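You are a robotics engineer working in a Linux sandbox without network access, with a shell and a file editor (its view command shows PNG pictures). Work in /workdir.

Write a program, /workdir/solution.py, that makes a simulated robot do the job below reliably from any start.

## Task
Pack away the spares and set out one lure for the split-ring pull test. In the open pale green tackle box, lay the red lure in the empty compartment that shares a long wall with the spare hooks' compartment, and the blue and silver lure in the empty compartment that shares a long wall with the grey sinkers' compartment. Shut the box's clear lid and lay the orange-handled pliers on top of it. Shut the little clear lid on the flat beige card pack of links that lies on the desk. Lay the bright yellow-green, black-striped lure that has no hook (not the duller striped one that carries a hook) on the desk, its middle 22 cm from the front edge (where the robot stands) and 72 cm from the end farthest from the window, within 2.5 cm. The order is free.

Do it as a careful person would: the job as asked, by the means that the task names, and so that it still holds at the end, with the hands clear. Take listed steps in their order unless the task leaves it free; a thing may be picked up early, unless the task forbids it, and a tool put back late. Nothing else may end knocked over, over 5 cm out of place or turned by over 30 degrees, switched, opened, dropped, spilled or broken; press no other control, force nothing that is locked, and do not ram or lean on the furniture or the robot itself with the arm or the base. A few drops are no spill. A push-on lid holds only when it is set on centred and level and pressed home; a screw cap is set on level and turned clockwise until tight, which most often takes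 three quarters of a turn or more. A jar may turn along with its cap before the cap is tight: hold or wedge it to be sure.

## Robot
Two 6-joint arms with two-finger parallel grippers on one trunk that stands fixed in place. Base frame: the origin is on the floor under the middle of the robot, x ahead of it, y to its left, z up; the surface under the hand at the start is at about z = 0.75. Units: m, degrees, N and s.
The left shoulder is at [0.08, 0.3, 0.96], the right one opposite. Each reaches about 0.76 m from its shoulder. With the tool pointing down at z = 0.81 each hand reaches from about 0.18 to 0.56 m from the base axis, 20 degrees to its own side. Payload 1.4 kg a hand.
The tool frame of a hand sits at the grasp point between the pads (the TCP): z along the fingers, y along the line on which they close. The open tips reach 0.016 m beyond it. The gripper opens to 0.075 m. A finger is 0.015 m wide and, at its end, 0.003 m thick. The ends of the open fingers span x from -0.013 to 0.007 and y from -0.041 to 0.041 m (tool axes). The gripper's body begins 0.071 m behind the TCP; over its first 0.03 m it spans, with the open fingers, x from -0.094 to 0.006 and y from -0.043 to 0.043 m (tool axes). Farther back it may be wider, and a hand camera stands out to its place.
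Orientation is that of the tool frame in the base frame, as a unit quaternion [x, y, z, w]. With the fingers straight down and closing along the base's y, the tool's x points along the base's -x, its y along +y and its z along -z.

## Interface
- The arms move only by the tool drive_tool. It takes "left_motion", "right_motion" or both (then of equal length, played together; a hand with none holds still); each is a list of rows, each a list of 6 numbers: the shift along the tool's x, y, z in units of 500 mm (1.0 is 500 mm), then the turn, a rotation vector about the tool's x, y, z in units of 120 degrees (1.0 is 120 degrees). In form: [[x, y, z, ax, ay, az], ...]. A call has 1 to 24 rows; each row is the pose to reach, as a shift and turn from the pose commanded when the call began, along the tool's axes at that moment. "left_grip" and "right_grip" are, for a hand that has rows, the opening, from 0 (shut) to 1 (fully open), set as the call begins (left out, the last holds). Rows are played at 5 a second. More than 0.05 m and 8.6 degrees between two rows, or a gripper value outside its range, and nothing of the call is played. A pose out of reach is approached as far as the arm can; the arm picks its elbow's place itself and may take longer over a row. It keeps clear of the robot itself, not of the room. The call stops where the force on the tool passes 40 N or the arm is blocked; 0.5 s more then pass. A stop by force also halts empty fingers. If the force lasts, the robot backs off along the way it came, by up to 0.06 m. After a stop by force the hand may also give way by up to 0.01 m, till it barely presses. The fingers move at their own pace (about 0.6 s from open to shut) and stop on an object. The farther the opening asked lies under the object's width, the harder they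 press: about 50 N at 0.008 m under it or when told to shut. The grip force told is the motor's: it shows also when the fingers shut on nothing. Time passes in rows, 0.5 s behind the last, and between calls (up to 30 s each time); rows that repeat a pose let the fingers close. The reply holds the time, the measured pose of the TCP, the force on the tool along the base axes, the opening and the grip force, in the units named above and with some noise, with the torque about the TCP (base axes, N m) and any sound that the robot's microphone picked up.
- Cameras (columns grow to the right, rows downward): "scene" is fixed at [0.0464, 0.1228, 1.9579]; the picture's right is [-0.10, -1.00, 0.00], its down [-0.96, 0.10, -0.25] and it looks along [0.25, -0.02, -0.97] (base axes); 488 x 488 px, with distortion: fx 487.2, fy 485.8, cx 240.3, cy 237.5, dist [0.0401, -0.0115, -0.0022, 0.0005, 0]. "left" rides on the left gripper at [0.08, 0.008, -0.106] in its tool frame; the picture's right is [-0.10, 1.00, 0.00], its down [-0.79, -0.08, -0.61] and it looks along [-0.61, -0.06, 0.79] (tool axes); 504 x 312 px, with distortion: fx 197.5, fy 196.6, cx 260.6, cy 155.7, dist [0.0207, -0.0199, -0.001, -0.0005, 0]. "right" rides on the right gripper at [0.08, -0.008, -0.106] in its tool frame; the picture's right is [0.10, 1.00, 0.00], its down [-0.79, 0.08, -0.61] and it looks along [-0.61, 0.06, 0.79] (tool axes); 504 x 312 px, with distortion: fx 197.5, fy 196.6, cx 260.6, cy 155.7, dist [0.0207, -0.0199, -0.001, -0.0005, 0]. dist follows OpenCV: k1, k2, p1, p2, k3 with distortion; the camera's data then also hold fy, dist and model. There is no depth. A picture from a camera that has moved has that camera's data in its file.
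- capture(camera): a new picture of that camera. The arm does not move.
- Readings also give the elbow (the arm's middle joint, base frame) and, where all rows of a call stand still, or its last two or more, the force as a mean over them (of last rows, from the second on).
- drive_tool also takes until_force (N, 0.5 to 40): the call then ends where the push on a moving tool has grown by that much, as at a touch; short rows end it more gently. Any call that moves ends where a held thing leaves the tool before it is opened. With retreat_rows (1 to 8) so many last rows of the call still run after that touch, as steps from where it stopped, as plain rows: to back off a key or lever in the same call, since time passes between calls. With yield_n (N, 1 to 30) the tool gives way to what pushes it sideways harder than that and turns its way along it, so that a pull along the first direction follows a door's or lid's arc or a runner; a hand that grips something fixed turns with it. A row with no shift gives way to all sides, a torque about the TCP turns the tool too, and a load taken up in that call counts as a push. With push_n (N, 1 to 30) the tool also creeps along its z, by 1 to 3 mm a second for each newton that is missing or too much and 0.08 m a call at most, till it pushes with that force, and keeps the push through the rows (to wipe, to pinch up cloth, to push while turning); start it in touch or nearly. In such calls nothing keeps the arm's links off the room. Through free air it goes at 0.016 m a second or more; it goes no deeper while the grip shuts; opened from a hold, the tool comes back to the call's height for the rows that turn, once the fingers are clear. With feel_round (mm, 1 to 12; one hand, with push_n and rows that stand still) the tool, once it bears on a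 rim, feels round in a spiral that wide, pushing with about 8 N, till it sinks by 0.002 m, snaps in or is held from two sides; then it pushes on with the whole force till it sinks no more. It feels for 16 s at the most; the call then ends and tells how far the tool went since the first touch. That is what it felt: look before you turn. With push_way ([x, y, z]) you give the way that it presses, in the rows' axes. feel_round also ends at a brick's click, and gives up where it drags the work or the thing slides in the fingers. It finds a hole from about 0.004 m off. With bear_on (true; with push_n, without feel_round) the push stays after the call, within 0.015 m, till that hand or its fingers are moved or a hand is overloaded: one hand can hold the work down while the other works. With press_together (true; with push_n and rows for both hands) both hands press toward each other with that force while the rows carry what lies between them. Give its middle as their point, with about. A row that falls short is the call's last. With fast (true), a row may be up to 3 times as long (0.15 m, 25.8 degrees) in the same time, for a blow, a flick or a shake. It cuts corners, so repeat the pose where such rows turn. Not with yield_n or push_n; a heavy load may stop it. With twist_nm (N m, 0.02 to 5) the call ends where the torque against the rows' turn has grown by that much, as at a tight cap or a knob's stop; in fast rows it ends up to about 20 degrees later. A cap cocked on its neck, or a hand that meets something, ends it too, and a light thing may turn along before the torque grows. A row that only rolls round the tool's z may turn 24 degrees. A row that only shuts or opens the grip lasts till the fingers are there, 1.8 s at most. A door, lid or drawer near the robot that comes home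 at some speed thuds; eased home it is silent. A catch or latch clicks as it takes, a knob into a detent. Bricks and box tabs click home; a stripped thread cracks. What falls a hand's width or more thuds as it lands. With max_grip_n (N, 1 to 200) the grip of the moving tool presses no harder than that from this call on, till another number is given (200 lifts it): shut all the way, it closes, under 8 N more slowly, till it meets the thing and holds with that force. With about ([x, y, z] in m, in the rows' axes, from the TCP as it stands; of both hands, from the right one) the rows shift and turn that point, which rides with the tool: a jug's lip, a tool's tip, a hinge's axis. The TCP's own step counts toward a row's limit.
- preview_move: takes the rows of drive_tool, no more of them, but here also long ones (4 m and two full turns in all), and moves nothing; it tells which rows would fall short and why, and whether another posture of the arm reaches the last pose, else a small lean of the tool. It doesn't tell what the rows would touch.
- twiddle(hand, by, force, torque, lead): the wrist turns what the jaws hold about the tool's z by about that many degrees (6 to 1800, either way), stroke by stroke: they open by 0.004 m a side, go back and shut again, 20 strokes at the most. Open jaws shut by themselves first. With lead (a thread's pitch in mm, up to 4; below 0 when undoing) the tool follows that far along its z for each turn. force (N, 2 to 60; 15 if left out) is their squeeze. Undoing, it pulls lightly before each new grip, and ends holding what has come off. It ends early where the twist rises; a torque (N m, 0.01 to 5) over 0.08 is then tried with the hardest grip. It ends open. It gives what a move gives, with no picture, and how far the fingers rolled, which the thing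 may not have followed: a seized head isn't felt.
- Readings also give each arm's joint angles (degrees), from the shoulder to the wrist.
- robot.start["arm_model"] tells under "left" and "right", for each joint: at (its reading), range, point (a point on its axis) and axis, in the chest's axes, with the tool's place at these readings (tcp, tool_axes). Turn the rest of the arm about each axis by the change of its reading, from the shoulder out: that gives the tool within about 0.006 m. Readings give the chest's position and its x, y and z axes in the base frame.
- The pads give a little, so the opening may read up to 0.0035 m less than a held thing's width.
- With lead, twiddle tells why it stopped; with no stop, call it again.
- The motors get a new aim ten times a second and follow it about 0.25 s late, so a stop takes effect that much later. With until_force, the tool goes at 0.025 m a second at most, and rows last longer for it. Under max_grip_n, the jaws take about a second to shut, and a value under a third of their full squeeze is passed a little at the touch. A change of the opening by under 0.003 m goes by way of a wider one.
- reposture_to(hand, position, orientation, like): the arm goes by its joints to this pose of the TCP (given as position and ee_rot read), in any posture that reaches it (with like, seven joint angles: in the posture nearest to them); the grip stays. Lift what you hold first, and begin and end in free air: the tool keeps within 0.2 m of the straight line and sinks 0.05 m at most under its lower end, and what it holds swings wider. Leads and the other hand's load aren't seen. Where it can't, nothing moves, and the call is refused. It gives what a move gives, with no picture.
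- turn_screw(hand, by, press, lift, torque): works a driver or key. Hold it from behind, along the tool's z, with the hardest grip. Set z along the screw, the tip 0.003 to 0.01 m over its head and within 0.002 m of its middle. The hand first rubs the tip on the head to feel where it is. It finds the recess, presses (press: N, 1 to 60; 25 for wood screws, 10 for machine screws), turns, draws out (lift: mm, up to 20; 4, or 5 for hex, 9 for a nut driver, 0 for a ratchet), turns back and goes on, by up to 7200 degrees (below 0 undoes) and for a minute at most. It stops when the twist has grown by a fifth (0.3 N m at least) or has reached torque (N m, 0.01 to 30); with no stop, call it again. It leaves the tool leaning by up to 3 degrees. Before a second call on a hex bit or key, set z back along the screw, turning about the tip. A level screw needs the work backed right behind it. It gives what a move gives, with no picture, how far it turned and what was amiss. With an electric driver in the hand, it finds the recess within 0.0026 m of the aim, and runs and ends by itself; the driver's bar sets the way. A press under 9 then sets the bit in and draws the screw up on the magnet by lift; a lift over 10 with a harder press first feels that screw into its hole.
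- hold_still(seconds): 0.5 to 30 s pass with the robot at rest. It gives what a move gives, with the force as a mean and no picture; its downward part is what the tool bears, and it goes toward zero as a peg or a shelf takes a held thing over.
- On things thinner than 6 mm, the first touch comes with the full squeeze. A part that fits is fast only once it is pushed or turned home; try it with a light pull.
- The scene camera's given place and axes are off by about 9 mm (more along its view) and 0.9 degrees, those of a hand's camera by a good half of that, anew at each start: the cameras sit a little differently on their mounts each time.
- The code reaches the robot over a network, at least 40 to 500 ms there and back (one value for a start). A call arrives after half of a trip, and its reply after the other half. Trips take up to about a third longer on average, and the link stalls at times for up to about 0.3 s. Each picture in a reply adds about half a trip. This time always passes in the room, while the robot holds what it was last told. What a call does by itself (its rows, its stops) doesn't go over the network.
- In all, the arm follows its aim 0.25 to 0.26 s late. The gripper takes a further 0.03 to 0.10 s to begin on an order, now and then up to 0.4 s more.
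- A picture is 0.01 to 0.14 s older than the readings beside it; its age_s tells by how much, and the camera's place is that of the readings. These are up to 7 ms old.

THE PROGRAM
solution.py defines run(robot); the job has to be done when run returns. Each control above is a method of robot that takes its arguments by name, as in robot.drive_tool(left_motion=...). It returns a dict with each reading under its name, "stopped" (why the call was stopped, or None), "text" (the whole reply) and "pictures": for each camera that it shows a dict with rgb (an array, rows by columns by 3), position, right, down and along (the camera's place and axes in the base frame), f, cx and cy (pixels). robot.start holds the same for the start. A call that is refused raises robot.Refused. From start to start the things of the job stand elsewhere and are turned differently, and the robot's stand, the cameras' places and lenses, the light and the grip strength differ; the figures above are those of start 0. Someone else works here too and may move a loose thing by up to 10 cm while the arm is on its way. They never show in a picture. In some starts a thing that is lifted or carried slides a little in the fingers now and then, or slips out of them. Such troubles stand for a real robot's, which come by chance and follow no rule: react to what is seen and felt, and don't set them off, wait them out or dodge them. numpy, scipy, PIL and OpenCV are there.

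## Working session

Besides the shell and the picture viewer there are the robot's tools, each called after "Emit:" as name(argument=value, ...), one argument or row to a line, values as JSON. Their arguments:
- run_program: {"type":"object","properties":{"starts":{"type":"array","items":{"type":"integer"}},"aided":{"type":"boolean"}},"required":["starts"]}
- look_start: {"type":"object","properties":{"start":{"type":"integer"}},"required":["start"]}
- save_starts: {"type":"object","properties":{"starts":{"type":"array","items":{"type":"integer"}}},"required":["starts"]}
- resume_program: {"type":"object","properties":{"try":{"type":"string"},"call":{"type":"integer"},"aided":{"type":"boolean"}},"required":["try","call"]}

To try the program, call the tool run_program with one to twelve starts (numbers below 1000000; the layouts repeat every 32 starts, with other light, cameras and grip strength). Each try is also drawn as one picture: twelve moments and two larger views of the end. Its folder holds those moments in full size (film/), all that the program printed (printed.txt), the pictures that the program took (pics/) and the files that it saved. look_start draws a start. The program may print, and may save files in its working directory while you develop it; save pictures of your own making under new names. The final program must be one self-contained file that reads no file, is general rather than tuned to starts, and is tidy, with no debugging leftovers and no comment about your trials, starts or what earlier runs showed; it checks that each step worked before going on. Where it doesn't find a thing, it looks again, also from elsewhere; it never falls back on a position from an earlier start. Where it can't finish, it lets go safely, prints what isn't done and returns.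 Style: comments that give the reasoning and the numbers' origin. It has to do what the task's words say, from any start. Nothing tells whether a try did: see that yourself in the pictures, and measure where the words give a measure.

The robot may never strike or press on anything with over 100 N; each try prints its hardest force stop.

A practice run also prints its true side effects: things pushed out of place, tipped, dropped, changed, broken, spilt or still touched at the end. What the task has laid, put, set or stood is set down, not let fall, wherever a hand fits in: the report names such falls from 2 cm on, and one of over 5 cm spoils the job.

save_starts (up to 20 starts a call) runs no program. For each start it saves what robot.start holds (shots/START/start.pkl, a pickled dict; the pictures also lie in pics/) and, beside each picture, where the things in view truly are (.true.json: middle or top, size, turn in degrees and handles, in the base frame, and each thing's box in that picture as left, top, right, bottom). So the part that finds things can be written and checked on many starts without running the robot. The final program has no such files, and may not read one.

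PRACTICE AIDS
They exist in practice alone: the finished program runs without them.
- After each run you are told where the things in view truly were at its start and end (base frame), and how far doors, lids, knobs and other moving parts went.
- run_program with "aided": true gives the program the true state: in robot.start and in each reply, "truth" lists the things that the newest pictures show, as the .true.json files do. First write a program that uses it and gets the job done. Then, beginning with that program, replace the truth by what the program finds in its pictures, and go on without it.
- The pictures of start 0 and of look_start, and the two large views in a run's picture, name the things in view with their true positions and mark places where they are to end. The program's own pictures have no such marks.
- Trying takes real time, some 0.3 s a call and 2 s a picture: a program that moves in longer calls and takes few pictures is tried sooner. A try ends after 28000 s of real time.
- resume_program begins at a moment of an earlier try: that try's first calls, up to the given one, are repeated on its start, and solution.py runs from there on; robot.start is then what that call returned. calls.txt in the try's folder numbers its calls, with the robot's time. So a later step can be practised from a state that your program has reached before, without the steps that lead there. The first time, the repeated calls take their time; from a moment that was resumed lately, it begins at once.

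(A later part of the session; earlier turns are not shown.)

```bash
cd /workdir && cat src/40_finding.py src/50_planning.py
```

```text
# ---------------------------------------------------------------------------------------------
# Finding the things in a picture
# ---------------------------------------------------------------------------------------------

def band(outline, low, high, step, z=0.0):
    """Grid points from low to high inside an outline's edge (below 0: outside it). The grid is set
    askew, so that the points along a straight edge lie at all distances from it."""
    count = np.ceil((np.linalg.norm(outline, axis=1).max() - min(low, 0)) / step)
    grid = np.stack(np.meshgrid(*[step * (np.arange(-count, count) + 0.5)] * 2), -1).reshape(-1, 2)
    in_mm = np.float32(1000 * outline)
    return np.array([(x, y, z) for x, y in grid @ turn(2, 0.4)[:2, :2]
                     if low <= cv2.pointPolygonTest(in_mm, (1000 * x, 1000 * y), True) / 1000 < high])


def rectangle(x, y):
    return np.array([(x[0], y[0]), (x[1], y[0]), (x[1], y[1]), (x[0], y[1])])


def surest(fits, count):
    return sorted(fits, key=lambda fit: -fit[0])[:count]


class Pattern:
    """How a thing looks: groups (colour, weight, points in its frame). A weight is above 0 where
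    the thing has that colour and below 0 where it has not, so that a perfect match scores 1.
    With a signature, an eighth of the first group's points must show that colour too. The things
    score 0.6 to 0.95; least is what the desk's clutter does not reach. Glare may take a small
    thing's score down to 0.4, so least_unmoved will do where it lay before."""

    def __init__(self, *groups, signature=None, least=0.5, least_unmoved=0.35):
        self.groups = [(colour, weight, np.float32(np.c_[points, np.ones(len(points))].T))
                       for colour, weight, points in groups]
        self.signature, self.least, self.least_unmoved = signature, least, least_unmoved

    def score(self, view, centres, axes, thinning=1, sight=0.6):
        """The scores of a stack of poses. Points out of sight have no say, as long as the share
        in sight is no less than sight."""
        cameras = np.float32(view.K @ view.R.T @ np.dstack([axes, centres - view.p]))

        def share(colour, points):
            u, v, depth = np.moveaxis(cameras @ points[:, ::thinning], 1, 0)
            depth = np.maximum(depth, 1e-3)
            has, seen = (cv2.remap(view.paint(c), u / depth, v / depth, cv2.INTER_LINEAR).mean(1)
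                         for c in (colour, anything))
            return has / np.maximum(seen, sight)

        total = sum(weight * share(colour, points) for colour, weight, points in self.groups)
        if self.signature:
            total = total * ramp(share(self.signature, self.groups[0][2]), 0.0, 0.125)
        return total

    def rate(self, view, pose, sight=0.6):
        return self.score(view, pose.centre[None], pose.axes[None], 1, sight)[0]

    def fit(self, view, near, reach, swing, thinning=1, sight=0.6, pull=0.005):
        """The best pose on near's level, within reach and swing of it: (score, Placed). A slight
        pull towards near decides where the picture leaves the pose open."""
        def cost(changes):
            poses = near.centre + changes * [1, 1, 0], turn(2, near.yaw + changes[:, 2])
            return pull * np.sum((changes / limit) ** 2, 1) - self.score(view, *poses, thinning, sight)

        limit = np.array([reach, reach, swing])
        best, least = search(cost, -limit, limit, 80, 7, [np.zeros(3)])
        return -least, Placed(near.centre + best * [1, 1, 0], near.yaw + best[2])

    def find(self, view, spots, reach, last=None):
        """The best pose near any of the spots, turned any way, or None."""
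        rough = [self.fit(view, Placed(spot, yaw), reach, 50 * DEG, 3)
                 for spot in spots for yaw in np.arange(4) * 90 * DEG]
        fits = [self.fit(view, pose, reach / 4, 10 * DEG) for _, pose in surest(rough, 3)]
        pose = surest(fits + [(self.least, None)], 1)[0][1]
        if last is None:
            return pose
        # A part of a thing may fit in more than one way. So the last known pose has a head start,
        # and loses nothing by being mostly out of sight.
        own, near = self.fit(view, last, 0.008, 4 * DEG, sight=0.2, pull=0.02)
        if pose is None:
            return near if own > self.least_unmoved and self.rate(view, near) > 0.3 else None
        return near if own > self.rate(view, pose, 0.2) - 0.06 else pose


def lure_pattern(kind):
    # Blur widens a lure by up to 4 mm a side in the scene picture. With weights that keep falling
    # outwards, the centred pose still scores best.
    spans = ((0, 1), 1), ((-0.003, 0), -0.08), ((-0.006, -0.003), -0.32), ((-0.009, -0.006), -0.6)
    return Pattern(*((foreign, weight, band(kind.outline(), *span, 0.002)) for span, weight in spans),
                   signature=kind.colour, least=0.6)


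def pliers_pattern(spread):
    def spread_out(points):
        """Each half turns about the pivot; its handle and its jaw lie on opposite sides."""
        levers = points - [PLIERS_PIVOT, 0, 0]
        return points - levers + apply(turn(2, spread / 2 * np.sign(levers[:, 0] * levers[:, 1])), levers)

    # The outline less the gap between the handles, which are 13 mm thick. The line where their
    # orange gives way to steel, at x = 11 mm, tells best where the pliers lie lengthwise.
    gap = np.array([(-92, 13), (-55, 15), (-20, 13), (10, 9), (26, 1)]) / 1000
    shape = np.vstack([PLIERS.outline(), gap * [1, -1], gap[::-1]])
    inside, outside = band(shape, 0, 1, 0.003), band(shape, -0.008, 0, 0.004)
    before, after = (inside[np.abs(inside[:, 0] - x) < 0.008] for x in (0.003, 0.019))
    groups = (foreign, 0.75, inside), (foreign, -0.75, outside), (orange, 0.125, before), (steel, 0.125, after)
    return Pattern(*((colour, weight, spread_out(points)) for colour, weight, points in groups), signature=orange)


def box_pattern():
    # The clear walls hardly show; the opaque floor, 195 by 135 mm, does. Shifted along its length
    # it still scores up to 0.6.
    floor, z = rectangle((-0.0975, 0.0975), (-0.0675, 0.0675)), TackleBox.FLOOR
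    return Pattern((green, 0.3, band(floor, 0, 1, 0.015, z)), (green, 0.7, band(floor, 0, 0.008, 0.003, z)),
                   (green, -0.25, band(floor, -0.004, 0, 0.003, z)),
                   (green, -0.45, band(floor, -0.009, -0.004, 0.003, z)), least_unmoved=0.65)


def pack_pattern():
    # The stripe along one long edge tells which end is which.
    card, stripe, both = (rectangle(x, (-0.059, 0.059)) for x in ((-0.032, 0.026), (0.026, 0.032), (-0.032, 0.032)))
    return Pattern((purple, 0.35, band(stripe, 0, 1, 0.003)), (pale, 0.65, band(card, 0, 0.006, 0.003)),
                   (pale, -0.65, band(both, -0.006, 0, 0.003)), signature=purple)


# For each kind, its pattern by the spread of its joint. A push or a fall may open the pliers.
PATTERNS = {kind: {0.0: lure_pattern(kind)} for kind in (RED, BLUE, LIME)}
PATTERNS[PLIERS] = {spread: pliers_pattern(spread) for spread in np.arange(0, 43, 6) * DEG}
BOX_PATTERN, PACK_PATTERN = box_pattern(), pack_pattern()


def spots(view, colour, level, size, least):
    """Up to three places in the arms' reach where patches of this size are richest in a colour.
    Seen flatter than 35 degrees, tall clutter would be taken for things on the desk."""
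    sheet = Sheet((0.46, 0.0, level), (0.52, 1.2), 0.002)
    away = sheet.everywhere() - view.p
    steep = np.hypot(away[..., 0], away[..., 1]) * np.tan(35 * DEG) < -away[..., 2]
    share = blur(view.flatten(sheet, view.paint(colour)), size / 2 / sheet.cell) * steep
    found = []
    while len(found) < 3 and share.max() > least:
        row, column = np.unravel_index(share.argmax(), share.shape)
        found.append(sheet.points([row, column]))
        cv2.circle(share, (int(column), int(row)), int(min(4 * size, 0.08) / sheet.cell), 0, -1)
    return found


def find_thing(view, kind, surface, last=None):
    places = spots(view, kind.colour, surface + kind.thickness / 2, 0.03 if kind is PLIERS else 0.008, 0.08)
    fits = [(0.0, None)]
    for spread, pattern in PATTERNS[kind].items():
        pose = pattern.find(view, places, kind.length / 3, last)
        if pose is not None:
            score = pattern.rate(view, pose)
            fits.append((score, Thing(kind, pose.centre, pose.yaw, spread)))
            if spread == 0 and score > 0.72:  # with a spread of 6 degrees it would be 0.65 at most
                break
    return surest(fits, 1)[0][1]


def find_pack(view, last=None):
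    pose = PACK_PATTERN.find(view, spots(view, purple, DESK_Z, 0.04, 0.02), 0.05, last)
    return pose and LinkPack(pose.centre, pose.yaw, LinkPack.OPEN if last is None else last.lid.angle)


def find_box(view, last=None):
    """The pose of the box's floor, which looks the same either way round."""
    return BOX_PATTERN.find(view, spots(view, green, DESK_Z, 0.08, 0.4), 0.04, last)


def lid_angle(view, box):
    """The angle at which the green catch shows with nothing green beside it, or None. In front of
    the box's floor it cannot be told. Under 45 degrees the lid does not stay up, so that is shut."""
    angles = np.arange(0, TackleBox.LID_STOP + DEG / 2, DEG)
    section = [(0.144, -0.012), (0.144, -0.008), (0.144, -0.004), (0.144, 0.0), (0.147, 0.0)]

    def share(image, asides):
        aside, radius, above = np.array([(a, *point) for a in asides for point in section]).T
        return view.sample(image, box.lid.point(angles[:, None], radius, aside, above)).mean(1)

    other = view.paint(anything) - view.paint(green)
    score = (share(view.paint(green), np.linspace(-0.01, 0.01, 5)) - 1
             + np.minimum(share(other, [-0.028, -0.022]), share(other, [0.022, 0.028])))
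    behind = box.local(view.on_level(view.project(box.catch(angles)), DESK_Z))
    score[np.all(np.abs(behind[:, :2]) < TackleBox.SIZE[:2] / 2 - 0.003, 1)] = 0
    if score.max() < 0.6:
        return None
    best = angles[score.argmax()]
    return 0.0 if best < 45 * DEG else angles[(score > score.max() - 0.05) & (np.abs(angles - best) < 6 * DEG)].mean()


def contents(view, box, signs):
    """What a compartment holds: "sinkers", "hooks" or "nothing"; None if it is not in view. Three
    sinkers darken some 300 square millimetres of the floor with blots wider than 6 mm, two hooks
    some 150 with thinner lines, and shadows 20 at most."""
    sheet = Sheet(box.compartment(signs), TackleBox.COMPARTMENT - 0.008, 0.001, box.yaw)
    seen = view.flatten(sheet, view.paint(anything))
    if seen.mean() < 0.85:
        return None
    grey = view.flatten(sheet, view.grey)
    thin, any_width = (cv2.morphologyEx(grey, cv2.MORPH_BLACKHAT, disc(radius)) * seen for radius in (3, 10))
    if ramp(any_width - thin, 0.2, 0.4).sum() > 110:
        return "sinkers"
    return "hooks" if ramp(thin, 0.1, 0.3).sum() > 60 else "nothing"


def find_edge(view, start, along, inward, length, reach):
    """A straight edge of the desk, as wood beside something darker, within reach of the line that
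    leaves start along along: (a point on it, the way into the desk) or None."""
    steps = np.linspace(0, length, 60)[:, None]

    def lines(choices):
        shift, slant = np.transpose(choices)
        return start + shift[:, None] * inward, apply(turn(2, slant), along), apply(turn(2, slant), inward)

    def cost(choices):
        point, way, into = (part[:, None] for part in lines(choices))
        contrasts = []
        for depth in (0.002, 0.005, 0.012):
            inner, outer = (point + steps * way + side * depth * into for side in (1, -1))
            step = ramp(view.sample(view.grey, inner) - view.sample(view.grey, outer), 0.0, 0.7)
            contrasts.append(step * view.sample(view.paint(wooden), inner) * view.sample(view.paint(anything), outer))
        return -np.mean(contrasts, (0, 2))

    parallel = np.outer(np.arange(-reach, reach, 0.003), [1, 0])
    best, least = search(cost, [-reach, -4 * DEG], [reach, 4 * DEG], 150, 10, [parallel])
    point, _, into = lines([best])
    return (point[0], into[0]) if least < -0.45 else None  # the grain's streaks reach -0.3


# ---------------------------------------------------------------------------------------------
# Room to move
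# ---------------------------------------------------------------------------------------------

def finger_corners(opening, side, z):
    """The corners of a finger's cross-sections at z (tool frame). The task gives the fingers' ends;
    the taper is as the hand cameras show it."""
    z = np.asarray(z, float)
    back = np.interp(-z, [-TIP_Z, 0.0, 0.042, 0.06], [-0.008, -0.016, -0.057, -0.07])
    thick = np.interp(-z, [-TIP_Z, 0.012, 0.056], [0.003, 0.007, 0.025])
    return np.array([np.stack([x + 0 * z, side * (opening / 2 + t + 0 * z), z], -1)
                     for t in (thick, 0) for x in (0.007, back)])


def hand_spheres(opening, spacing):
    """The hand as spheres (x, y, z, radius) in the tool's frame: fingers, rail, motors, camera."""
    spheres = []
    for side in (-1, 1):
        front, back = finger_corners(opening, side, np.arange(TIP_Z, -0.072, -spacing))[:2]
        spheres += [(*point, 0.0) for point in np.vstack([front, back, (front + back) / 2])]
    spheres += [(x, y, -0.086, 0.016) for x in np.linspace(-0.082, -0.006, 4)
                for y in np.linspace(-0.032, 0.032, 4)]
    spheres += [(-0.044, 0, z, 0.032) for z in (-0.12, -0.15, -0.18, -0.21)]
    spheres += [(x, 0, -0.108, 0.01) for x in np.linspace(-0.005, 0.055, 4)]
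    return np.array(spheres + [(0.083, 0, -0.108, 0.019)])


def arm_spheres(chain, q, on_hand):
    """Centres and radii of the spheres on the hand, the wrist and the forearm in postures q."""
    p, R, points, axes = chain.forward(q)
    centres = [p[..., None, :] + on_hand[:, :3] @ transposed(R)]
    # The wrist's middle motor, 64 mm thick, stands out 0.1 m from the hand's axis, away from the
    # shoulder. It is level with the top of the open lid when the fingers are down in the box.
    crossing = p + R @ [-0.044, 0, -0.167]
    out = axes[..., 4, :] * np.sign(chain.axes[4, 0])
    frame = np.stack([out, axes[..., 3, :], np.cross(out, axes[..., 3, :])], -2)
    motor = np.array([(along, 0.022 * np.cos(a), 0.022 * np.sin(a))
                      for along in (0.05, 0.07, 0.092) for a in np.arange(8) * np.pi / 4])
    centres.append(crossing[..., None, :] + motor @ frame)
    share = np.linspace(0, 0.6, 4)[:, None]
    centres.append(points[..., 3:4, :] * (1 - share) + points[..., 2:3, :] * share)
    radii = np.r_[on_hand[:, 3], np.full(len(motor), 0.013), np.full(len(share), 0.04)]
    return np.concatenate(centres, -2).astype(np.float32), radii.astype(np.float32)


class Block:
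    """A cuboid in the way, with a cuboid hollow in it (a Block too) if one is given."""

    def __init__(self, centre, axes, size, hollow=None):
        self.centre, self.axes = np.float32(centre), np.float32(axes)
        self.half, self.hollow = np.float32(size) / 2, hollow

    def distance(self, points):
        x, y, z = np.moveaxis(np.abs((points - self.centre) @ self.axes) - self.half, -1, 0)
        outside = np.sqrt(np.maximum(x, 0) ** 2 + np.maximum(y, 0) ** 2 + np.maximum(z, 0) ** 2)
        own = outside + np.minimum(np.maximum(np.maximum(x, y), z), 0)
        return own if self.hollow is None else np.maximum(own, -self.hollow.distance(points))


def clearance(chain, q, on_hand, blocks, floor=DESK_Z):
    """The least gap between the arm and the blocks or the floor level. Towards the wrist a few
    millimetres are taken off, as the hand's tilt is less sure than its fingertips' place."""
    centres, radii = arm_spheres(chain, q, on_hand)
    gaps = centres[..., 2] - np.float32(floor)
    for block in blocks:
        gaps = np.minimum(gaps, block.distance(centres))
    return np.min(gaps - radii - np.float32(0.004) * (radii > 0.009), -1)


def short_of(gap, wanted):
    """A cost: 0 with the wanted gap or more, 1 with none, and rising further from there."""
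    lack = np.clip(1 - gap / wanted, 0, None)
    return np.where(lack < 1, lack ** 2, 2 * lack - 1)


def find_route(chain, start, end, on_hand, blocks, edge):
    """Postures from start to end that keep 25 mm from the blocks and 35 mm from the desk, or as much
    of that as the two ends do. The route is a straight line in joint space, bent by two Bezier
    handles. With a load, edge is the desk's front edge: the route then keeps low and 45 mm inside
    it, so that what slips falls only a little way, and onto the desk."""
    margin, floor = 0.025, DESK_Z + 0.01
    t = np.linspace(0, 1, 36)[:, None]
    bends = np.hstack([3 * t * (1 - t) ** 2, 3 * t ** 2 * (1 - t)])
    # Swing; shoulder and elbow, each with the wrist keeping the hand's pitch; the pitch itself.
    ways = np.array([[1, 0, 0, 0, 0, 0], [0, 1, 0, -1, 0, 0], [0, 0, 1, -1, 0, 0], [0, 0, 0, 1, 0, 0]])
    low, high = (f([start, end, limit], 0) for f, limit in ((np.min, chain.low), (np.max, chain.high)))
    at_ends = clearance(chain, np.array([start, end]), on_hand, blocks, floor)

    def postures(handles):
        return np.clip(start + t * (end - start) + bends @ handles.reshape(-1, 2, 4) @ ways, low, high)

    def judge(handles):
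        q = postures(handles)
        p = chain.forward(q)[0]
        way = np.cumsum(np.linalg.norm(np.diff(p, axis=1, prepend=p[:, :1]), axis=-1), 1)
        wanted = np.minimum(margin, np.minimum(at_ends[0] + 0.15 * way,
                                               at_ends[1] + 0.15 * (way[:, -1:] - way)) - 0.002)
        lack = np.maximum(wanted - clearance(chain, q, on_hand, blocks, floor), 0)
        # The trunk and the arms' beam fill the room behind x = 0.12.
        lack += np.maximum(min(0.2, p[0, 0, 0], p[0, -1, 0]) - 0.03 - p[..., 0], 0)
        effort = way[:, -1] + 0.1 * np.abs(np.diff(q, axis=1)).sum((1, 2))
        if edge is not None:
            effort += np.mean(5 * p[..., 2] + 60 * np.maximum(0.045 - (p - edge[0]) @ edge[1], 0), 1)
        return lack.max(1), effort + 40 * lack.max(1) + 100 * lack.mean(1)

    handles = np.zeros(8)
    if judge(handles)[0][0] > 0:
        limit = np.tile([0.7, 1.0, 1.2, 0.7], 2)
        lifts = np.outer([0, 0.15, 0.3, 0.5, 0.8], [0, -0.7, -0.3, -0.2] * 2)
        for count, rounds in ((50, 10), (150, 16)):
            handles = search(lambda h: judge(h)[1], -limit, limit, count, rounds, [lifts, handles])[0]
            if judge(handles)[0][0] < 0.003:
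                break
        if judge(handles)[0][0] > 0.6 * margin:
            raise Trouble("no free route for the hand")
    return postures(handles)[0]
```

```bash
cd /workdir && cat src/55_grasps.py src/60_arm.py
```

```text
# ---------------------------------------------------------------------------------------------
# Choosing how to take a thing and how to lay it down
# ---------------------------------------------------------------------------------------------

HOVER = 0.055    # above the work: clears the box's 36 mm walls, and the camera sees between the fingers
RELEASE = 0.007  # the jaws open this much wider than a thing to let go of it in a narrow place
LOW_FLOOR = DESK_Z - 0.03  # for clearance where the fingertips are meant to touch the desk


class Site(Placed):
    """A place to lay a thing: the point for its middle on the surface, the way its length should
    run, and by how much the point (along and across) and the way may be missed."""

    def __init__(self, point, yaw, shift, swing, blocks):
        super().__init__(point, yaw)
        self.shift, self.swing, self.blocks = shift, swing, blocks


class Stroke:
    """A straight way down to the work pose (p, R) from the hover, HOVER higher along rise; or a
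    stack of them."""

    def __init__(self, chain, p, R, slant):
        self.p, self.R = p, R
        rise = UP - np.asarray(slant)[..., None] * (UP + R[..., 2])
        self.rise = rise / rise[..., 2:]
        self.q, miss = chain.inverse(p, R)
        self.hover, hover_miss = chain.inverse(p + HOVER * self.rise, R, self.q)
        self.chain = chain
        self.reach_cost = (1000 * np.maximum(np.maximum(miss, hover_miss) - 0.0005, 0)
                           + 0.5 * (chain.strain(self.q) + chain.strain(self.hover)))

    def gap(self, on_hand, blocks):
        share = np.array([0, 0.3, 0.6, 1])[:, None]
        q = self.q[..., None, :] * (1 - share) + self.hover[..., None, :] * share
        return clearance(self.chain, q, on_hand, blocks, LOW_FLOOR).min(-1)


def lowest(R, spheres):
    """How far the lowest of these tool-frame spheres lies above the TCP."""
    return np.min(apply(spheres[..., :3], R[..., 2, :]) - spheres[..., 3], -1)


def finger_ends(opening):
    corners = np.vstack([finger_corners(opening, side, TIP_Z) for side in (-1, 1)])
    return np.c_[corners, np.zeros(8)]


def grasp_stroke(chain, thing, opening, way, pitch, roll, aside):
    """The jaws across the thing, their tips just down to the surface under it. A way below 0 takes
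    it the other way round."""
    R = tool_axes(thing.yaw + np.pi * (way < 0), pitch, roll)
    z = thing.centre[2] - thing.kind.thickness / 2 - lowest(R, finger_ends(opening))
    p = thing.at(thing.grip_x, aside) + R[..., 2] * ((z - thing.centre[2]) / R[..., 2, 2])[..., None]
    return Stroke(chain, p, R, np.ones_like(z))


class Hold:
    """A thing in a hand at (p, R), or a stack of such: its centre and axes in the tool's frame once
    the jaws have centred it, and their opening."""

    def __init__(self, thing, p, R, opening):
        self.kind, self.opening = thing.kind, opening
        self.centre = apply(transposed(R), thing.centre - p) * [1, 0, 1]
        along = apply(transposed(R), thing.axes[:, 0]) * [1, 0, 1]
        along /= np.linalg.norm(along, axis=-1, keepdims=True)
        across = np.sign(along[..., :1]) * [0, -1.0, 0]
        self.axes = np.stack([along, across, np.cross(along, across)], -1)

    def corners(self):
        outline = self.kind.outline()
        faces = [np.c_[outline, np.full(len(outline), side * self.kind.thickness / 3)] for side in (-1, 1)]
        return self.centre + np.vstack(faces) @ self.axes.T

    def spheres(self):
        own = self.kind.spheres()
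        moved = self.centre[..., None, :] + own[:, :3] @ transposed(self.axes)
        return np.concatenate([moved, np.broadcast_to(own[:, 3:], moved.shape[:-1] + (1,))], -1)


def laying_stroke(chain, hold, site, way, swing, pitch, roll, along, across, slant):
    """The held thing over the site, so low that it or a fingertip touches."""
    R = tool_axes(site.yaw + swing + np.pi * (way < 0), pitch, roll)
    middle = apply(R, hold.centre + hold.kind.middle * hold.axes[..., 0])
    p = site.at(along, across) - middle
    p[..., 2] = site.centre[2] - np.minimum(lowest(R, hold.spheres()), lowest(R, finger_ends(hold.opening)))
    return Stroke(chain, p, R, slant)


# The costs below are scaled alike: under 1 is easy, 4 means no room to spare, and each millimetre
# out of reach adds 1.
EASY, DOABLE, HOPELESS = 1.0, 3.5, 8.0


def grasp_cost(stroke, opening, blocks, pitch, roll):
    # A roll leaves one fingertip higher than the other on a thing only 11 mm thick.
    return (stroke.reach_cost + 4 * short_of(stroke.gap(hand_spheres(opening, 0.008), blocks), 0.008)
            + 0.3 * (pitch / (25 * DEG)) ** 2 + 0.5 * (roll / (7 * DEG)) ** 2)


def laying_cost(stroke, hold, site, swing, pitch, roll, along, across):
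    gap = stroke.gap(hand_spheres(hold.opening + RELEASE, 0.005), site.blocks)
    spheres = hold.spheres()
    for height in (0.0, 0.02):
        centres = (stroke.p + height * stroke.rise)[..., None, :] + spheres[..., :3] @ transposed(stroke.R)
        for block in site.blocks:
            gap = np.minimum(gap, np.min(block.distance(centres) - spheres[..., 3], -1))
    # What is let go at a slope drops by that slope times half its length or width.
    slopes = np.abs(stroke.R @ hold.axes)[..., 2, :]
    drop = slopes[..., 0] * hold.kind.length / 2 + slopes[..., 1] * hold.kind.width / 2
    return (stroke.reach_cost + 4 * short_of(gap, 0.007) + 0.5 * (drop / 0.006) ** 2
            + 0.2 * (pitch / (25 * DEG)) ** 2 + 0.2 * (swing / site.swing) ** 2
            + 0.1 * ((along / site.shift[0]) ** 2 + (across / site.shift[1]) ** 2))


PITCH_RANGE = -20 * DEG, 30 * DEG  # beyond these the camera or the gripper's body nears the desk


def laying_bounds(site):
    high = np.array([1, site.swing, PITCH_RANGE[1], 25 * DEG, *site.shift, 1])
    return np.r_[-high[:2], PITCH_RANGE[0], -high[3:6], 0], high


def plan_grasp(chain, thing, blocks, site):
    """The grasp that serves best both for taking the thing and for laying it on the site with the
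    same arm: (cost, grasp_stroke's last five arguments). Where room is short, the jaws open just
    wide enough to pass a lure's eyelets, and may come down a little aside."""
    kind = thing.kind

    def plan(opening, aside):
        def cost(choices):
            grasp, laying = choices.T[:4], choices.T[4:]
            stroke = grasp_stroke(chain, thing, opening, *grasp)
            hold = Hold(thing, stroke.p, stroke.R, kind.width)
            return (grasp_cost(stroke, opening, blocks, *grasp[1:3]) + 0.3 * (grasp[3] / 0.004) ** 2
                    + laying_cost(laying_stroke(chain, hold, site, *laying), hold, site, *laying[1:6]))

        low, high = laying_bounds(site)
        best, least = search(cost, [-1, PITCH_RANGE[0], -10 * DEG, -aside, *low],
                             [1, PITCH_RANGE[1], 10 * DEG, aside, *high], 150, 10)
        return least, (opening, *best[:4])

    wide = plan(kind.opening, 0.0)
    around = thing.at(0, np.array([-0.5, 0.5]) * kind.opening)
    if wide[0] < EASY or min(block.distance(around).min() for block in blocks) > 0.015:
        return wide
    cost, grasp = plan(kind.width + 0.014, 0.004)
    return min(wide, (cost + 0.7, grasp))


def plan_laying(chain, hold, site):
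    """How to lay the held thing on the site: (cost, laying_stroke's last seven arguments)."""
    def cost(choices):
        return laying_cost(laying_stroke(chain, hold, site, *choices.T), hold, site, *choices.T[1:6])

    return search(cost, *laying_bounds(site), 150, 12)[::-1]


class Push:
    """A shut fingertip's way along a lid's arc to the angle end, or a stack of such ways. It starts
    STANDOFF away from the lid. The hand's tilt changes evenly from its first to its last."""

    STANDOFF, STEPS = 0.018, 9

    def __init__(self, chain, lid, end, overlap, choices):
        yaw, pitch, roll, last_pitch, last_roll, aside = np.asarray(choices).T[..., None]
        share = np.linspace(0, 1, self.STEPS - 1)[[0, *range(self.STEPS - 1)]]
        self.angles = lid.angle + share * (end - lid.angle)
        side = 1 if lid.angle >= end else -1  # from outside to shut it, from inside to open it
        away = side * lid.frame(self.angles)[..., 2]
        self.R = tool_axes(yaw, pitch + share * (last_pitch - pitch), roll + share * (last_roll - roll))
        # Of the finger's points that are not beyond the lid's edge, the nearest is to touch the lid.
        radius = lid.length - overlap[0] - share * (overlap[1] - overlap[0])
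        p = lid.point(self.angles, radius, aside) - TIP_Z * self.R[..., 2]
        finger = np.vstack([finger_corners(0.0, s, np.arange(TIP_Z, -0.06, -0.006))[:2] for s in (-1, 1)])
        points = (p - lid.hinge)[..., None, :] + finger.reshape(-1, 3) @ transposed(self.R)
        _, inward, above = np.moveaxis(points @ lid.frame(self.angles), -1, 0)
        gap = np.min(np.where(-inward < lid.length + 0.002, side * above, 1), -1)
        self.p = p + away * (0.002 - gap + self.STANDOFF * (np.arange(self.STEPS) == 0))[..., None]
        self.q, self.miss = chain.inverse(self.p, self.R)


def plan_push(chain, lid, end, overlap, blocks):
    """The best Push of this lid for one arm: (cost, Push)."""
    hand = hand_spheres(0.0, 0.008)
    upper_hand = hand[hand[:, 2] < -0.045]

    def cost(choices):
        push = Push(chain, lid, end, overlap, choices)
        gap = clearance(chain, push.q[:, 0], hand, [lid.block(), *blocks]) + 0.002
        for step in (1, 3, 5, 8):
            moved = [lid.block(push.angles[step]), *blocks]
            gap = np.minimum(gap, clearance(chain, push.q[:, step], upper_hand, moved))
        return (1000 * np.maximum(push.miss.max(1) - 0.0005, 0) + 0.5 * chain.strain(push.q).max(1)
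                + 4 * short_of(gap, 0.012) + 10 * (np.abs(np.diff(push.q, axis=1)).max((1, 2)) > 0.7)
                + np.sum((choices[:, 1:] / [70 * DEG, 50 * DEG, 35 * DEG, 25 * DEG, 0.4 * lid.width]) ** 2, 1))

    high = [np.pi, 55 * DEG, 35 * DEG, PITCH_RANGE[1], 25 * DEG, 0.25 * lid.width]
    low = [-np.pi, PITCH_RANGE[0], -35 * DEG, PITCH_RANGE[0], -25 * DEG, -0.25 * lid.width]
    best, least = search(cost, low, high, 80, 8)
    return least, Push(chain, lid, end, overlap, best)


def plan_look(chain, now, points, height, on_hand, blocks, tried):
    """A posture that shows the points from about this height, as nearly from above as the arm can
    and not from the camera places tried before: (cost, posture)."""
    camera = np.array([0.08, 0.0, -0.106])  # in the tool's frame, from the task
    middle = points.mean(0)

    def solve(choices):
        yaw, pitch, roll, ahead, aside, rise = choices.T
        R = tool_axes(yaw, pitch, roll)
        ray = apply(R, np.stack([-np.tan(ahead), np.tan(aside), np.ones_like(ahead)], -1))
        at = middle + ray * ((height + rise) / np.minimum(ray[:, 2], -0.1))[:, None]
        return (*chain.inverse(at - apply(R, camera), R), at, R)

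    def cost(choices):
        q, miss, at, R = solve(choices)
        # The picture starts at the tool's z and spans 50 degrees a side; the fingers fill its
        # middle from 30 degrees on.
        x, y, z = np.moveaxis((points - at[:, None]) @ R, -1, 0)
        ahead, aside = np.arctan2(-x, z), np.abs(np.arctan2(y, np.hypot(x, z)))
        hidden = np.max([5 * DEG - ahead, aside - 42 * DEG,
                         ahead - 28 * DEG - 1.5 * np.maximum(aside - 22 * DEG, 0), 0 * ahead], 0)
        slant = np.arctan2(np.hypot(*(at - middle).T[:2]), at[:, 2] - middle[2])
        repeats = sum(3 * short_of(np.linalg.norm(at - place, axis=1), 0.12) for place in tried)
        gap = clearance(chain, q, on_hand, blocks, DESK_Z + 0.02)
        return (1000 * np.maximum(miss - 0.0005, 0) + 0.5 * chain.strain(q) + 6 * short_of(gap, 0.035)
                + hidden.mean(1) / (3 * DEG) + (slant / (25 * DEG)) ** 2 + repeats
                + 0.03 * np.sum((q - now) ** 2, 1)
                + np.sum((choices[:, [1, 2, 5]] / [60 * DEG, 40 * DEG, 0.08]) ** 2, 1))

    best, least = search(cost, [-np.pi, -30 * DEG, -25 * DEG, 10 * DEG, -30 * DEG, -0.03],
                         [np.pi, 35 * DEG, 25 * DEG, 30 * DEG, 30 * DEG, 0.1], 120, 8)
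    return least, solve(best[None])[0][0]


# ---------------------------------------------------------------------------------------------
# Moving an arm
# ---------------------------------------------------------------------------------------------

THINNEST = 0.006  # jaws shut closer than this hold nothing: a lure on its edge is 11 mm thick
RAISED = np.r_[UP, 0, 0, 0]  # as a trim of the command


class Arm:
    """One arm. p, R and q are its true pose and posture as the calibration has them; aim is the
    pose last commanded, from which drive_tool counts its rows."""

    def __init__(self, robot, side, chain, calibration):
        self.robot, self.side, self.chain, self.calibration = robot, side, chain, calibration
        self.sign = 1 if side == "left" else -1
        self.read(robot.start)
        self.aim = self.read_pose
        self.grip = 1.0
        self.parking = chain.inverse(np.array([0.2, self.sign * 0.58, 1.0]),
                                     tool_axes(self.sign * 63 * DEG, 15 * DEG))[0]
        self.hold = None
        self.way_back = None  # the pose from which it came down to its work
        self.sounds = 0  # how many of its calls brought a click or a thud

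    def read(self, reply):
        self.readings = np.radians(reply[self.side + "_joint angles"])[Chain.JOINTS]
        self.read_pose = (np.array(reply[self.side + "_position"], float),
                          Rotation.from_quat(reply[self.side + "_ee_rot"]).as_matrix())
        self.opening = reply[self.side + "_opening"]

    @property
    def pose(self):
        return self.calibration.corrected(self.side, self.readings, *self.read_pose)

    @property
    def q(self):
        return self.readings + self.calibration.joint_error(self.side, self.readings)

    def spheres(self):
        hand = hand_spheres(max(self.opening, self.grip * FULL_OPENING), 0.012)
        return hand if self.hold is None else np.vstack([hand, self.hold.spheres()])

    def drive(self, poses, **options):
        """One call of drive_tool through these commanded poses."""
        p, R = self.aim
        rows = [[*map(float, R.T @ (to_p - p) / 0.5), *map(float, rotvec(R.T @ to_R) / (120 * DEG))]
                for to_p, to_R in poses]
        try:
            reply = self.robot.drive_tool(**{self.side + "_motion": rows, self.side + "_grip": self.grip}, **options)
        except self.robot.Refused as refusal:
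            raise Trouble(f"a move of the {self.side} arm was refused: {refusal}")
        self.read(reply)
        if reply["stopped"] and self.hold is not None:  # after a slip, the jaws need a second to shut
            self.read(self.robot.hold_still(seconds=1.5))
        self.aim = self.read_pose if reply["stopped"] else poses[-1]
        self.sounds += "click" in reply["text"] or "thud" in reply["text"]
        if self.hold is not None and self.opening < THINNEST:
            name, self.hold = self.hold.kind.name, None
            raise Trouble(f"the {name} slipped out of the fingers")
        if reply["stopped"]:
            raise Trouble(f"the {self.side} arm was stopped: {reply['stopped']}")

    def follow(self, postures, speed, trim=np.zeros(6), **options):
        """Go through true postures at up to this speed, easing in and out. The command is off by
        trim (shift and turn, base axes; one for all the postures or one for each)."""
        p, R = self.calibration.command(self.side, np.asarray(postures))
        p = np.vstack([self.aim[0], p + trim[..., :3]])
        R = np.concatenate([self.aim[1][None], rot(trim[..., 3:]) @ R])
        turns = rotvec(R[1:] @ transposed(R[:-1]))
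        # Rows are played at 5 a second and may be 8.6 degrees apart.
        rows = np.r_[0, np.cumsum(np.maximum(np.linalg.norm(np.diff(p, axis=0), axis=1) / (speed / 5),
                                             np.linalg.norm(turns, axis=1) / (8 * DEG)) + 1e-6)]
        calls = int(np.ceil(rows[-1] / 20))
        share = rows[-1] / calls
        pace = np.ones(int(np.ceil(share)) + 2)
        pace[[0, -1]] = 0.5
        for call in range(calls):
            along = np.interp(share * (call + np.cumsum(pace) / pace.sum()), rows, np.arange(len(rows)))
            index = np.minimum(along.astype(int), len(turns) - 1)
            poses = [(p[i] + part * (p[i + 1] - p[i]), rot(part * turns[i]) @ R[i])
                     for i, part in zip(index, along - index)]
            self.drive(poses + poses[-1:] * (call == calls - 1), **options)

    def glide(self, p, R, speed=0.08, trim=np.zeros(6), **options):
        """Go straight to a true pose."""
        from_p, from_R = self.pose
        steps = int(np.ceil(np.linalg.norm(p - from_p) / 0.02 + 0.01))
        share = np.arange(1, steps + 1)[:, None] / steps
        postures, _ = self.chain.inverse(from_p + share * (p - from_p),
                                         rot(share * rotvec(R @ from_R.T)) @ from_R, self.q)
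        self.follow(postures, speed, trim, **options)

    def miss(self, p, R):
        now_p, now_R = self.pose
        return np.r_[p - now_p, rotvec(R @ now_R.T)]

    def travel(self, posture, blocks, edge=None):
        """Go to a posture by find_route's way, more slowly with a load."""
        route = find_route(self.chain, self.q, posture, self.spheres(), blocks, edge)[1:]
        # What the hand hangs below its aim now, it would hang below the route; so the aim stays
        # that much higher till the last quarter.
        sag = max(self.aim[0][2] - self.read_pose[0][2], 0)
        trims = np.outer(np.minimum(np.linspace(4, 0, len(route)), 1), sag * RAISED)
        self.follow(route, 0.2 if self.hold is None else 0.12, trims)
        self.way_back = None
        miss = self.miss(*self.chain.forward(posture)[:2])
        if np.linalg.norm(miss[:3]) > 0.04:
            raise Trouble(f"the {self.side} arm fell short of its pose")
        # The robot does not tell its aim, and after a stop that is only known roughly. Drawing it
        # a third of the way to where the hand came to rest mends that, and the arm's sag too.
        (p, R), (read_p, read_R) = self.aim, self.read_pose
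        self.aim = p + (read_p - p) / 3, rot(rotvec(read_R @ R.T) / 3) @ R

    def park(self, blocks):
        """Go beside the trunk, out of the other arm's way and the scene camera's."""
        if np.linalg.norm(self.q - self.parking) > 10 * DEG:
            self.travel(self.parking, blocks)

    def descend(self, stroke, heights, trim=None):
        """Go down the stroke by stages. Friction holds the joints back by the same amount as long
        as they keep their way, so what one stage misses by is added to the next one's command.
        That leaves under 4 mm; a hand that stays higher has come down on something."""
        self.way_back = stroke.p + HOVER * stroke.rise, stroke.R
        for height in heights:
            p = stroke.p + height * stroke.rise
            self.glide(p, stroke.R, 0.05, np.zeros(6) if trim is None else trim)
            miss = self.miss(p, stroke.R)
            if -miss[2] > (0.013 if trim is None else 0.008):
                raise Trouble(f"the {self.side} hand met something on its way down")
            trim = miss if trim is None else trim + miss
        return trim

    def back_off(self):
        """Go back the way it came. On its way up the hand trails by some 8 mm, and by 18 mm under
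        the weight of the pliers."""
        if self.way_back is not None:
            pose, self.way_back = self.way_back, None
            self.glide(*pose, 0.05, RAISED * (0.018 if self.hold and self.hold.kind is PLIERS else 0.008))

    def set_jaws(self, opening, **options):
        self.grip = float(np.clip(opening / FULL_OPENING, 0, 1))
        self.drive([self.aim] * 3, **options)

    def look(self):
        """A picture from the hand's camera with its true pose and the hand masked out."""
        view = View(self.robot.capture(camera=self.side)["pictures"][self.side])
        p, R = self.read_pose
        view.mount = R.T @ (view.p - p), R.T @ view.R  # as read, in the tool's frame
        read = view.p, view.R
        view.p, view.R = self.calibration.mounted(self.side, *view.mount)
        for side in (-1, 1):
            for z in ([TIP_Z, -0.012], [-0.012, -0.056, -0.075]):
                view.hide(finger_corners(self.opening, side, z).reshape(-1, 3), 10)
        view.hide(np.array([(x, y, -0.061) for x in (-0.1, 0.01) for y in (-0.065, 0.065)]
                           + [(-0.02, y, -0.12) for y in (-0.065, 0.065)]), 8)
        if self.hold is not None:
            view.hide(self.hold.corners(), 10)
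        view.p, view.R = read
        view.read_colours()
        view.fitted = self.calibration.locate(self.side, self.readings, view)
        return view

    def hide_in(self, view):
        """Mark as hidden what the arm covers in the scene camera's picture."""
        centres, radii = arm_spheres(self.chain, self.q, self.spheres())
        joints = self.chain.forward(self.q)[2]
        links = np.linspace(joints[1:3], joints[2:4], 10).reshape(-1, 3)  # upper arm and forearm
        centres, radii = np.vstack([centres, links]), np.r_[radii, np.full(len(links), 0.045)]
        sizes = (radii + 0.012) * view.K[0, 0] / np.linalg.norm(centres - view.p, axis=1)
        for (u, v), size in zip(view.project(centres), sizes):
            cv2.circle(view.clear, (int(u), int(v)), int(size), 0, -1)
```

```bash
cd /workdir && cat src/70_desk.py
```

```text
# ---------------------------------------------------------------------------------------------
# Keeping track of what lies where
# ---------------------------------------------------------------------------------------------

# Until the box is known, the hands keep above anything as tall as its open lid.
HEADROOM = Block((0.65, 0.0, DESK_Z), np.eye(3), (0.8, 1.4, 2 * 0.19))

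# The left hand's poses for the calibration, mirrored for the right: x, y, then yaw, pitch and roll in
# degrees. They turn each joint as far both ways as the desk stays in view.
CALIBRATION_POSES = [(0.33, 0.36, 10, 5, 0), (0.44, 0.30, -80, -10, 20),
                     (0.44, 0.20, 65, 5, -25), (0.36, 0.12, -25, 15, 0)]

# Where the hands look for what the scene camera does not show; each look covers about 0.3 m.
LOOKOUTS = [(0.40, -0.38), (0.40, -0.12), (0.58, -0.25), (0.40, 0.12), (0.40, 0.36), (0.58, 0.12)]


class Desk:
    """The two arms, and what is known of the desk and the things on it."""

    def __init__(self, robot):
        self.robot = robot
        chest = np.array(robot.start["chest position"])
        chains = {side: Chain(robot.start["arm_model"][side], chest) for side in ("left", "right")}
        self.calibration = Calibration(chains)
        self.arms = [Arm(robot, side, chain, self.calibration) for side, chain in chains.items()]
        self.scene = None  # the scene camera's last picture with the arms parked
        self.box = self.pack = self.front = self.end = None
        self.held_in = {}  # what the box's compartments held at first
        self.things = {}

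    def blocks(self, without=None, into=None):
        """What is in the hands' way, but for one kind of thing and the room in one compartment."""
        blocks = [HEADROOM] if self.box is None else self.box.blocks(into)
        blocks += [] if self.pack is None else self.pack.blocks()
        return blocks + [thing.block() for kind, thing in self.things.items() if kind is not without]

    def arms_for(self, *points):
        """The arms in whose reach the points may lie, the nearer first. Pointing down, a hand
        works up to some 0.6 m from its shoulder."""
        def span(arm):
            return max(np.hypot(*(point - arm.chain.points[0])[:2]) for point in points)

        return [arm for arm in sorted(self.arms, key=span) if span(arm) < 0.66]

    def make_way_for(self, arm):
        for other in self.arms:
            if other is not arm:
                other.park(self.blocks())

    def glance(self):
        """A picture from the scene camera."""
        view = View(self.robot.capture(camera="scene")["pictures"]["scene"])
        if self.calibration.map is not None:
            view.p, view.R = self.calibration.map.view.p, self.calibration.map.view.R
        for arm in self.arms:
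            arm.hide_in(view)
        view.read_colours()
        return view

    def looks_at(self, points, height, count=3):
        """Pictures of the points from a hand, each from another place."""
        tried = []
        arm = max(self.arms, key=lambda arm: arm.sign * points.mean(0)[1])
        self.make_way_for(arm)
        for _ in range(count):
            cost, posture = plan_look(arm.chain, arm.q, points, height, arm.spheres(), self.blocks(), tried)
            if cost < 2 * HOPELESS:
                arm.travel(posture, self.blocks())
                view = arm.look()
                tried.append(view.p)
                yield view

    def seek(self, name, finder):
        """What the finder makes of the scene picture or, failing that, of the hands' pictures."""
        def views():
            yield self.scene
            for x, y in LOOKOUTS:
                yield from self.looks_at(np.array([(x, y, DESK_Z)]), 0.3, 1)

        for view in views():
            found = finder(view)
            if found is not None:
                return found
        raise Trouble(f"cannot find the {name}")

    def calibrate(self):
        for arm in self.arms:
            if arm.pose[0][2] < 0.97:  # it may start right beside the open lid
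                arm.glide(np.r_[arm.pose[0][:2], 1.0], arm.pose[1], 0.12)
            arm.grip = 0.7
            arm.park([HEADROOM])
        self.calibration.map = self.calibration.map or DeskMap(self.glance())
        for arm in self.arms:
            views = []
            for x, y, yaw, pitch, roll in CALIBRATION_POSES:
                axes = tool_axes(arm.sign * yaw * DEG, pitch * DEG, arm.sign * roll * DEG)
                arm.travel(arm.chain.inverse(np.array([x, arm.sign * y, 1.0]), axes)[0], [HEADROOM])
                views.append(arm.look())
            if sum(view.fitted for view in views) < 2:
                raise Trouble(f"the {arm.side} hand's pictures do not match the desk's grain")
            self.calibration.see_finger_tips(arm.side, views, arm.opening)
            arm.park([HEADROOM])

    def survey(self):
        """Park the arms and see afresh where everything lies."""
        self.make_way_for(None)
        self.scene = self.glance()
        self.track_pack(self.scene)
        if self.box is not None:
            self.track_box(self.scene)
        packed = self.box is not None and self.box.is_shut()
        for kind in (LIME, PLIERS) if packed else (RED, BLUE, LIME, PLIERS):
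            self.spot(self.scene, kind)

    def surface(self, point):
        if self.box is None or self.box.compartment_at(point) is None:
            return DESK_Z
        return DESK_Z + (TackleBox.LID_TOP if self.box.is_shut() else TackleBox.FLOOR)

    def spot(self, view, kind):
        """The thing as the picture shows it, or None; what was known of it is dropped."""
        last = self.things.pop(kind, None)
        surface = DESK_Z if last is None else self.surface(last.centre)
        if last is not None:
            last = Thing(kind, np.r_[last.centre[:2], surface + kind.thickness / 2], last.yaw)
        thing = find_thing(view, kind, surface, last)
        if thing is not None and self.surface(thing.centre) != surface:
            thing = find_thing(view, kind, self.surface(thing.centre))
        if thing is not None:
            self.things[kind] = thing
        return thing

    def thing(self, kind):
        return self.things.get(kind) or self.seek(kind.name, lambda view: self.spot(view, kind))

    def track_pack(self, view):
        pack = find_pack(view, self.pack)
        self.pack = pack or self.pack
        return pack

    def track_box(self, view):
        floor = find_box(view, self.box)
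        if floor is None:
            return None
        self.box = TackleBox(floor.centre, self.box.yaw + wrapped(floor.yaw - self.box.yaw, np.pi), self.box.lid.angle)
        angle = lid_angle(view, self.box)
        if angle is not None:
            self.box.lid.angle = angle
        return self.box

    def see_lid(self):
        """Look till the catch shows the lid's angle. From over the box it is clear of the floor."""
        self.survey()
        for view in itertools.chain([self.scene], self.looks_at(self.box.corners(), 0.26)):
            if self.track_box(view) and lid_angle(view, self.box) is not None:
                return

    def inspect_box(self):
        """Find the box, the side of its hinge, and the compartments of the hooks and the sinkers."""
        def opened(view, floor):
            for yaw in (floor.yaw, floor.yaw + np.pi):
                angle = lid_angle(view, TackleBox(floor.centre, yaw, 0.0))
                if angle is not None and angle > 60 * DEG:
                    return TackleBox(floor.centre, yaw, angle)
            return None

        floor = self.seek("tackle box", find_box)
        self.box = self.box or opened(self.scene, floor)
        points = TackleBox(floor.centre, floor.yaw, 0.0).corners()
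        if self.box is None:  # the catch may stand over either long side
            points = np.vstack([points, floor.at(0, np.array([-0.085, 0.085]), 0.18)])
        for view in self.looks_at(points, 0.26, 5):
            floor = find_box(view, floor) or floor
            self.box = self.box or opened(view, floor)
            if self.box is not None and self.track_box(view):
                for signs in TackleBox.COMPARTMENTS:
                    self.held_in[signs] = contents(view, self.box, signs) or self.held_in.get(signs)
                found = list(self.held_in.values())
                if found.count("hooks") == found.count("sinkers") == 1:
                    return
        raise Trouble("cannot make out the box's hinge and what it holds")

    def find_edges(self):
        """The desk's front edge and its end farthest from the window, which is on the robot's left."""
        x, y = np.eye(3)[:2]

        def edge(name, start, along, inward, length, reach):
            def views():
                yield self.scene
                for shift in (0.0, -0.6 * reach, 0.6 * reach):
                    ends = start + shift * inward + np.outer([0, length], along)
                    yield from self.looks_at(ends, 0.3, 1)

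            for view in views():
                found = find_edge(view, start, along, inward, length, reach)
                if found is not None:
                    return found
            raise Trouble(f"cannot find the desk's {name}")

        self.front = edge("front edge", np.array([0.3, -0.35, DESK_Z]), y, x, 0.7, 0.15)
        # Only the end's first 0.22 m are used: farther back, a cabinet of like wood adjoins it.
        self.end = edge("end", np.array([self.front[0][0] + 0.01, -0.58, DESK_Z]), x, y, 0.22, 0.18)

    def point_at(self, from_front, from_end):
        """The point on the desk at these distances from its two edges, which are square."""
        (front, back), (end, _) = self.front, self.end
        left = np.cross(UP, back)
        middle = end + 0.11 * np.cross(self.end[1], UP)  # of the stretch that was seen
        return front + from_front * back + ((middle - front) @ left + from_end) * left

    def free_sites(self, kind, near):
        """Sites on bare wood with 25 mm to spare round the thing, the nearest first."""
        room = band(kind.outline(), -0.025, 1, 0.008)
        places = [Placed((x, y, DESK_Z), yaw) for x in np.arange(0.33, 0.55, 0.035)
                  for y in np.arange(-0.4, 0.41, 0.05) for yaw in np.arange(4) * 45 * DEG]
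        places.sort(key=lambda place: np.linalg.norm(place.centre - near))
        bare = self.scene.paint(wooden) * ramp(self.scene.light, -0.9, -0.7)
        for place in places:
            points = place.at(room[:, 0] - kind.middle, room[:, 1])
            if (self.scene.sample(bare, points[None]).mean() > 0.96
                    and np.min((points - self.front[0]) @ self.front[1]) > 0
                    and min(block.distance(points).min() for block in self.blocks(kind)) > 0):
                yield Site(place.centre, place.yaw, (0.005, 0.005), 10 * DEG, self.blocks(kind))
```

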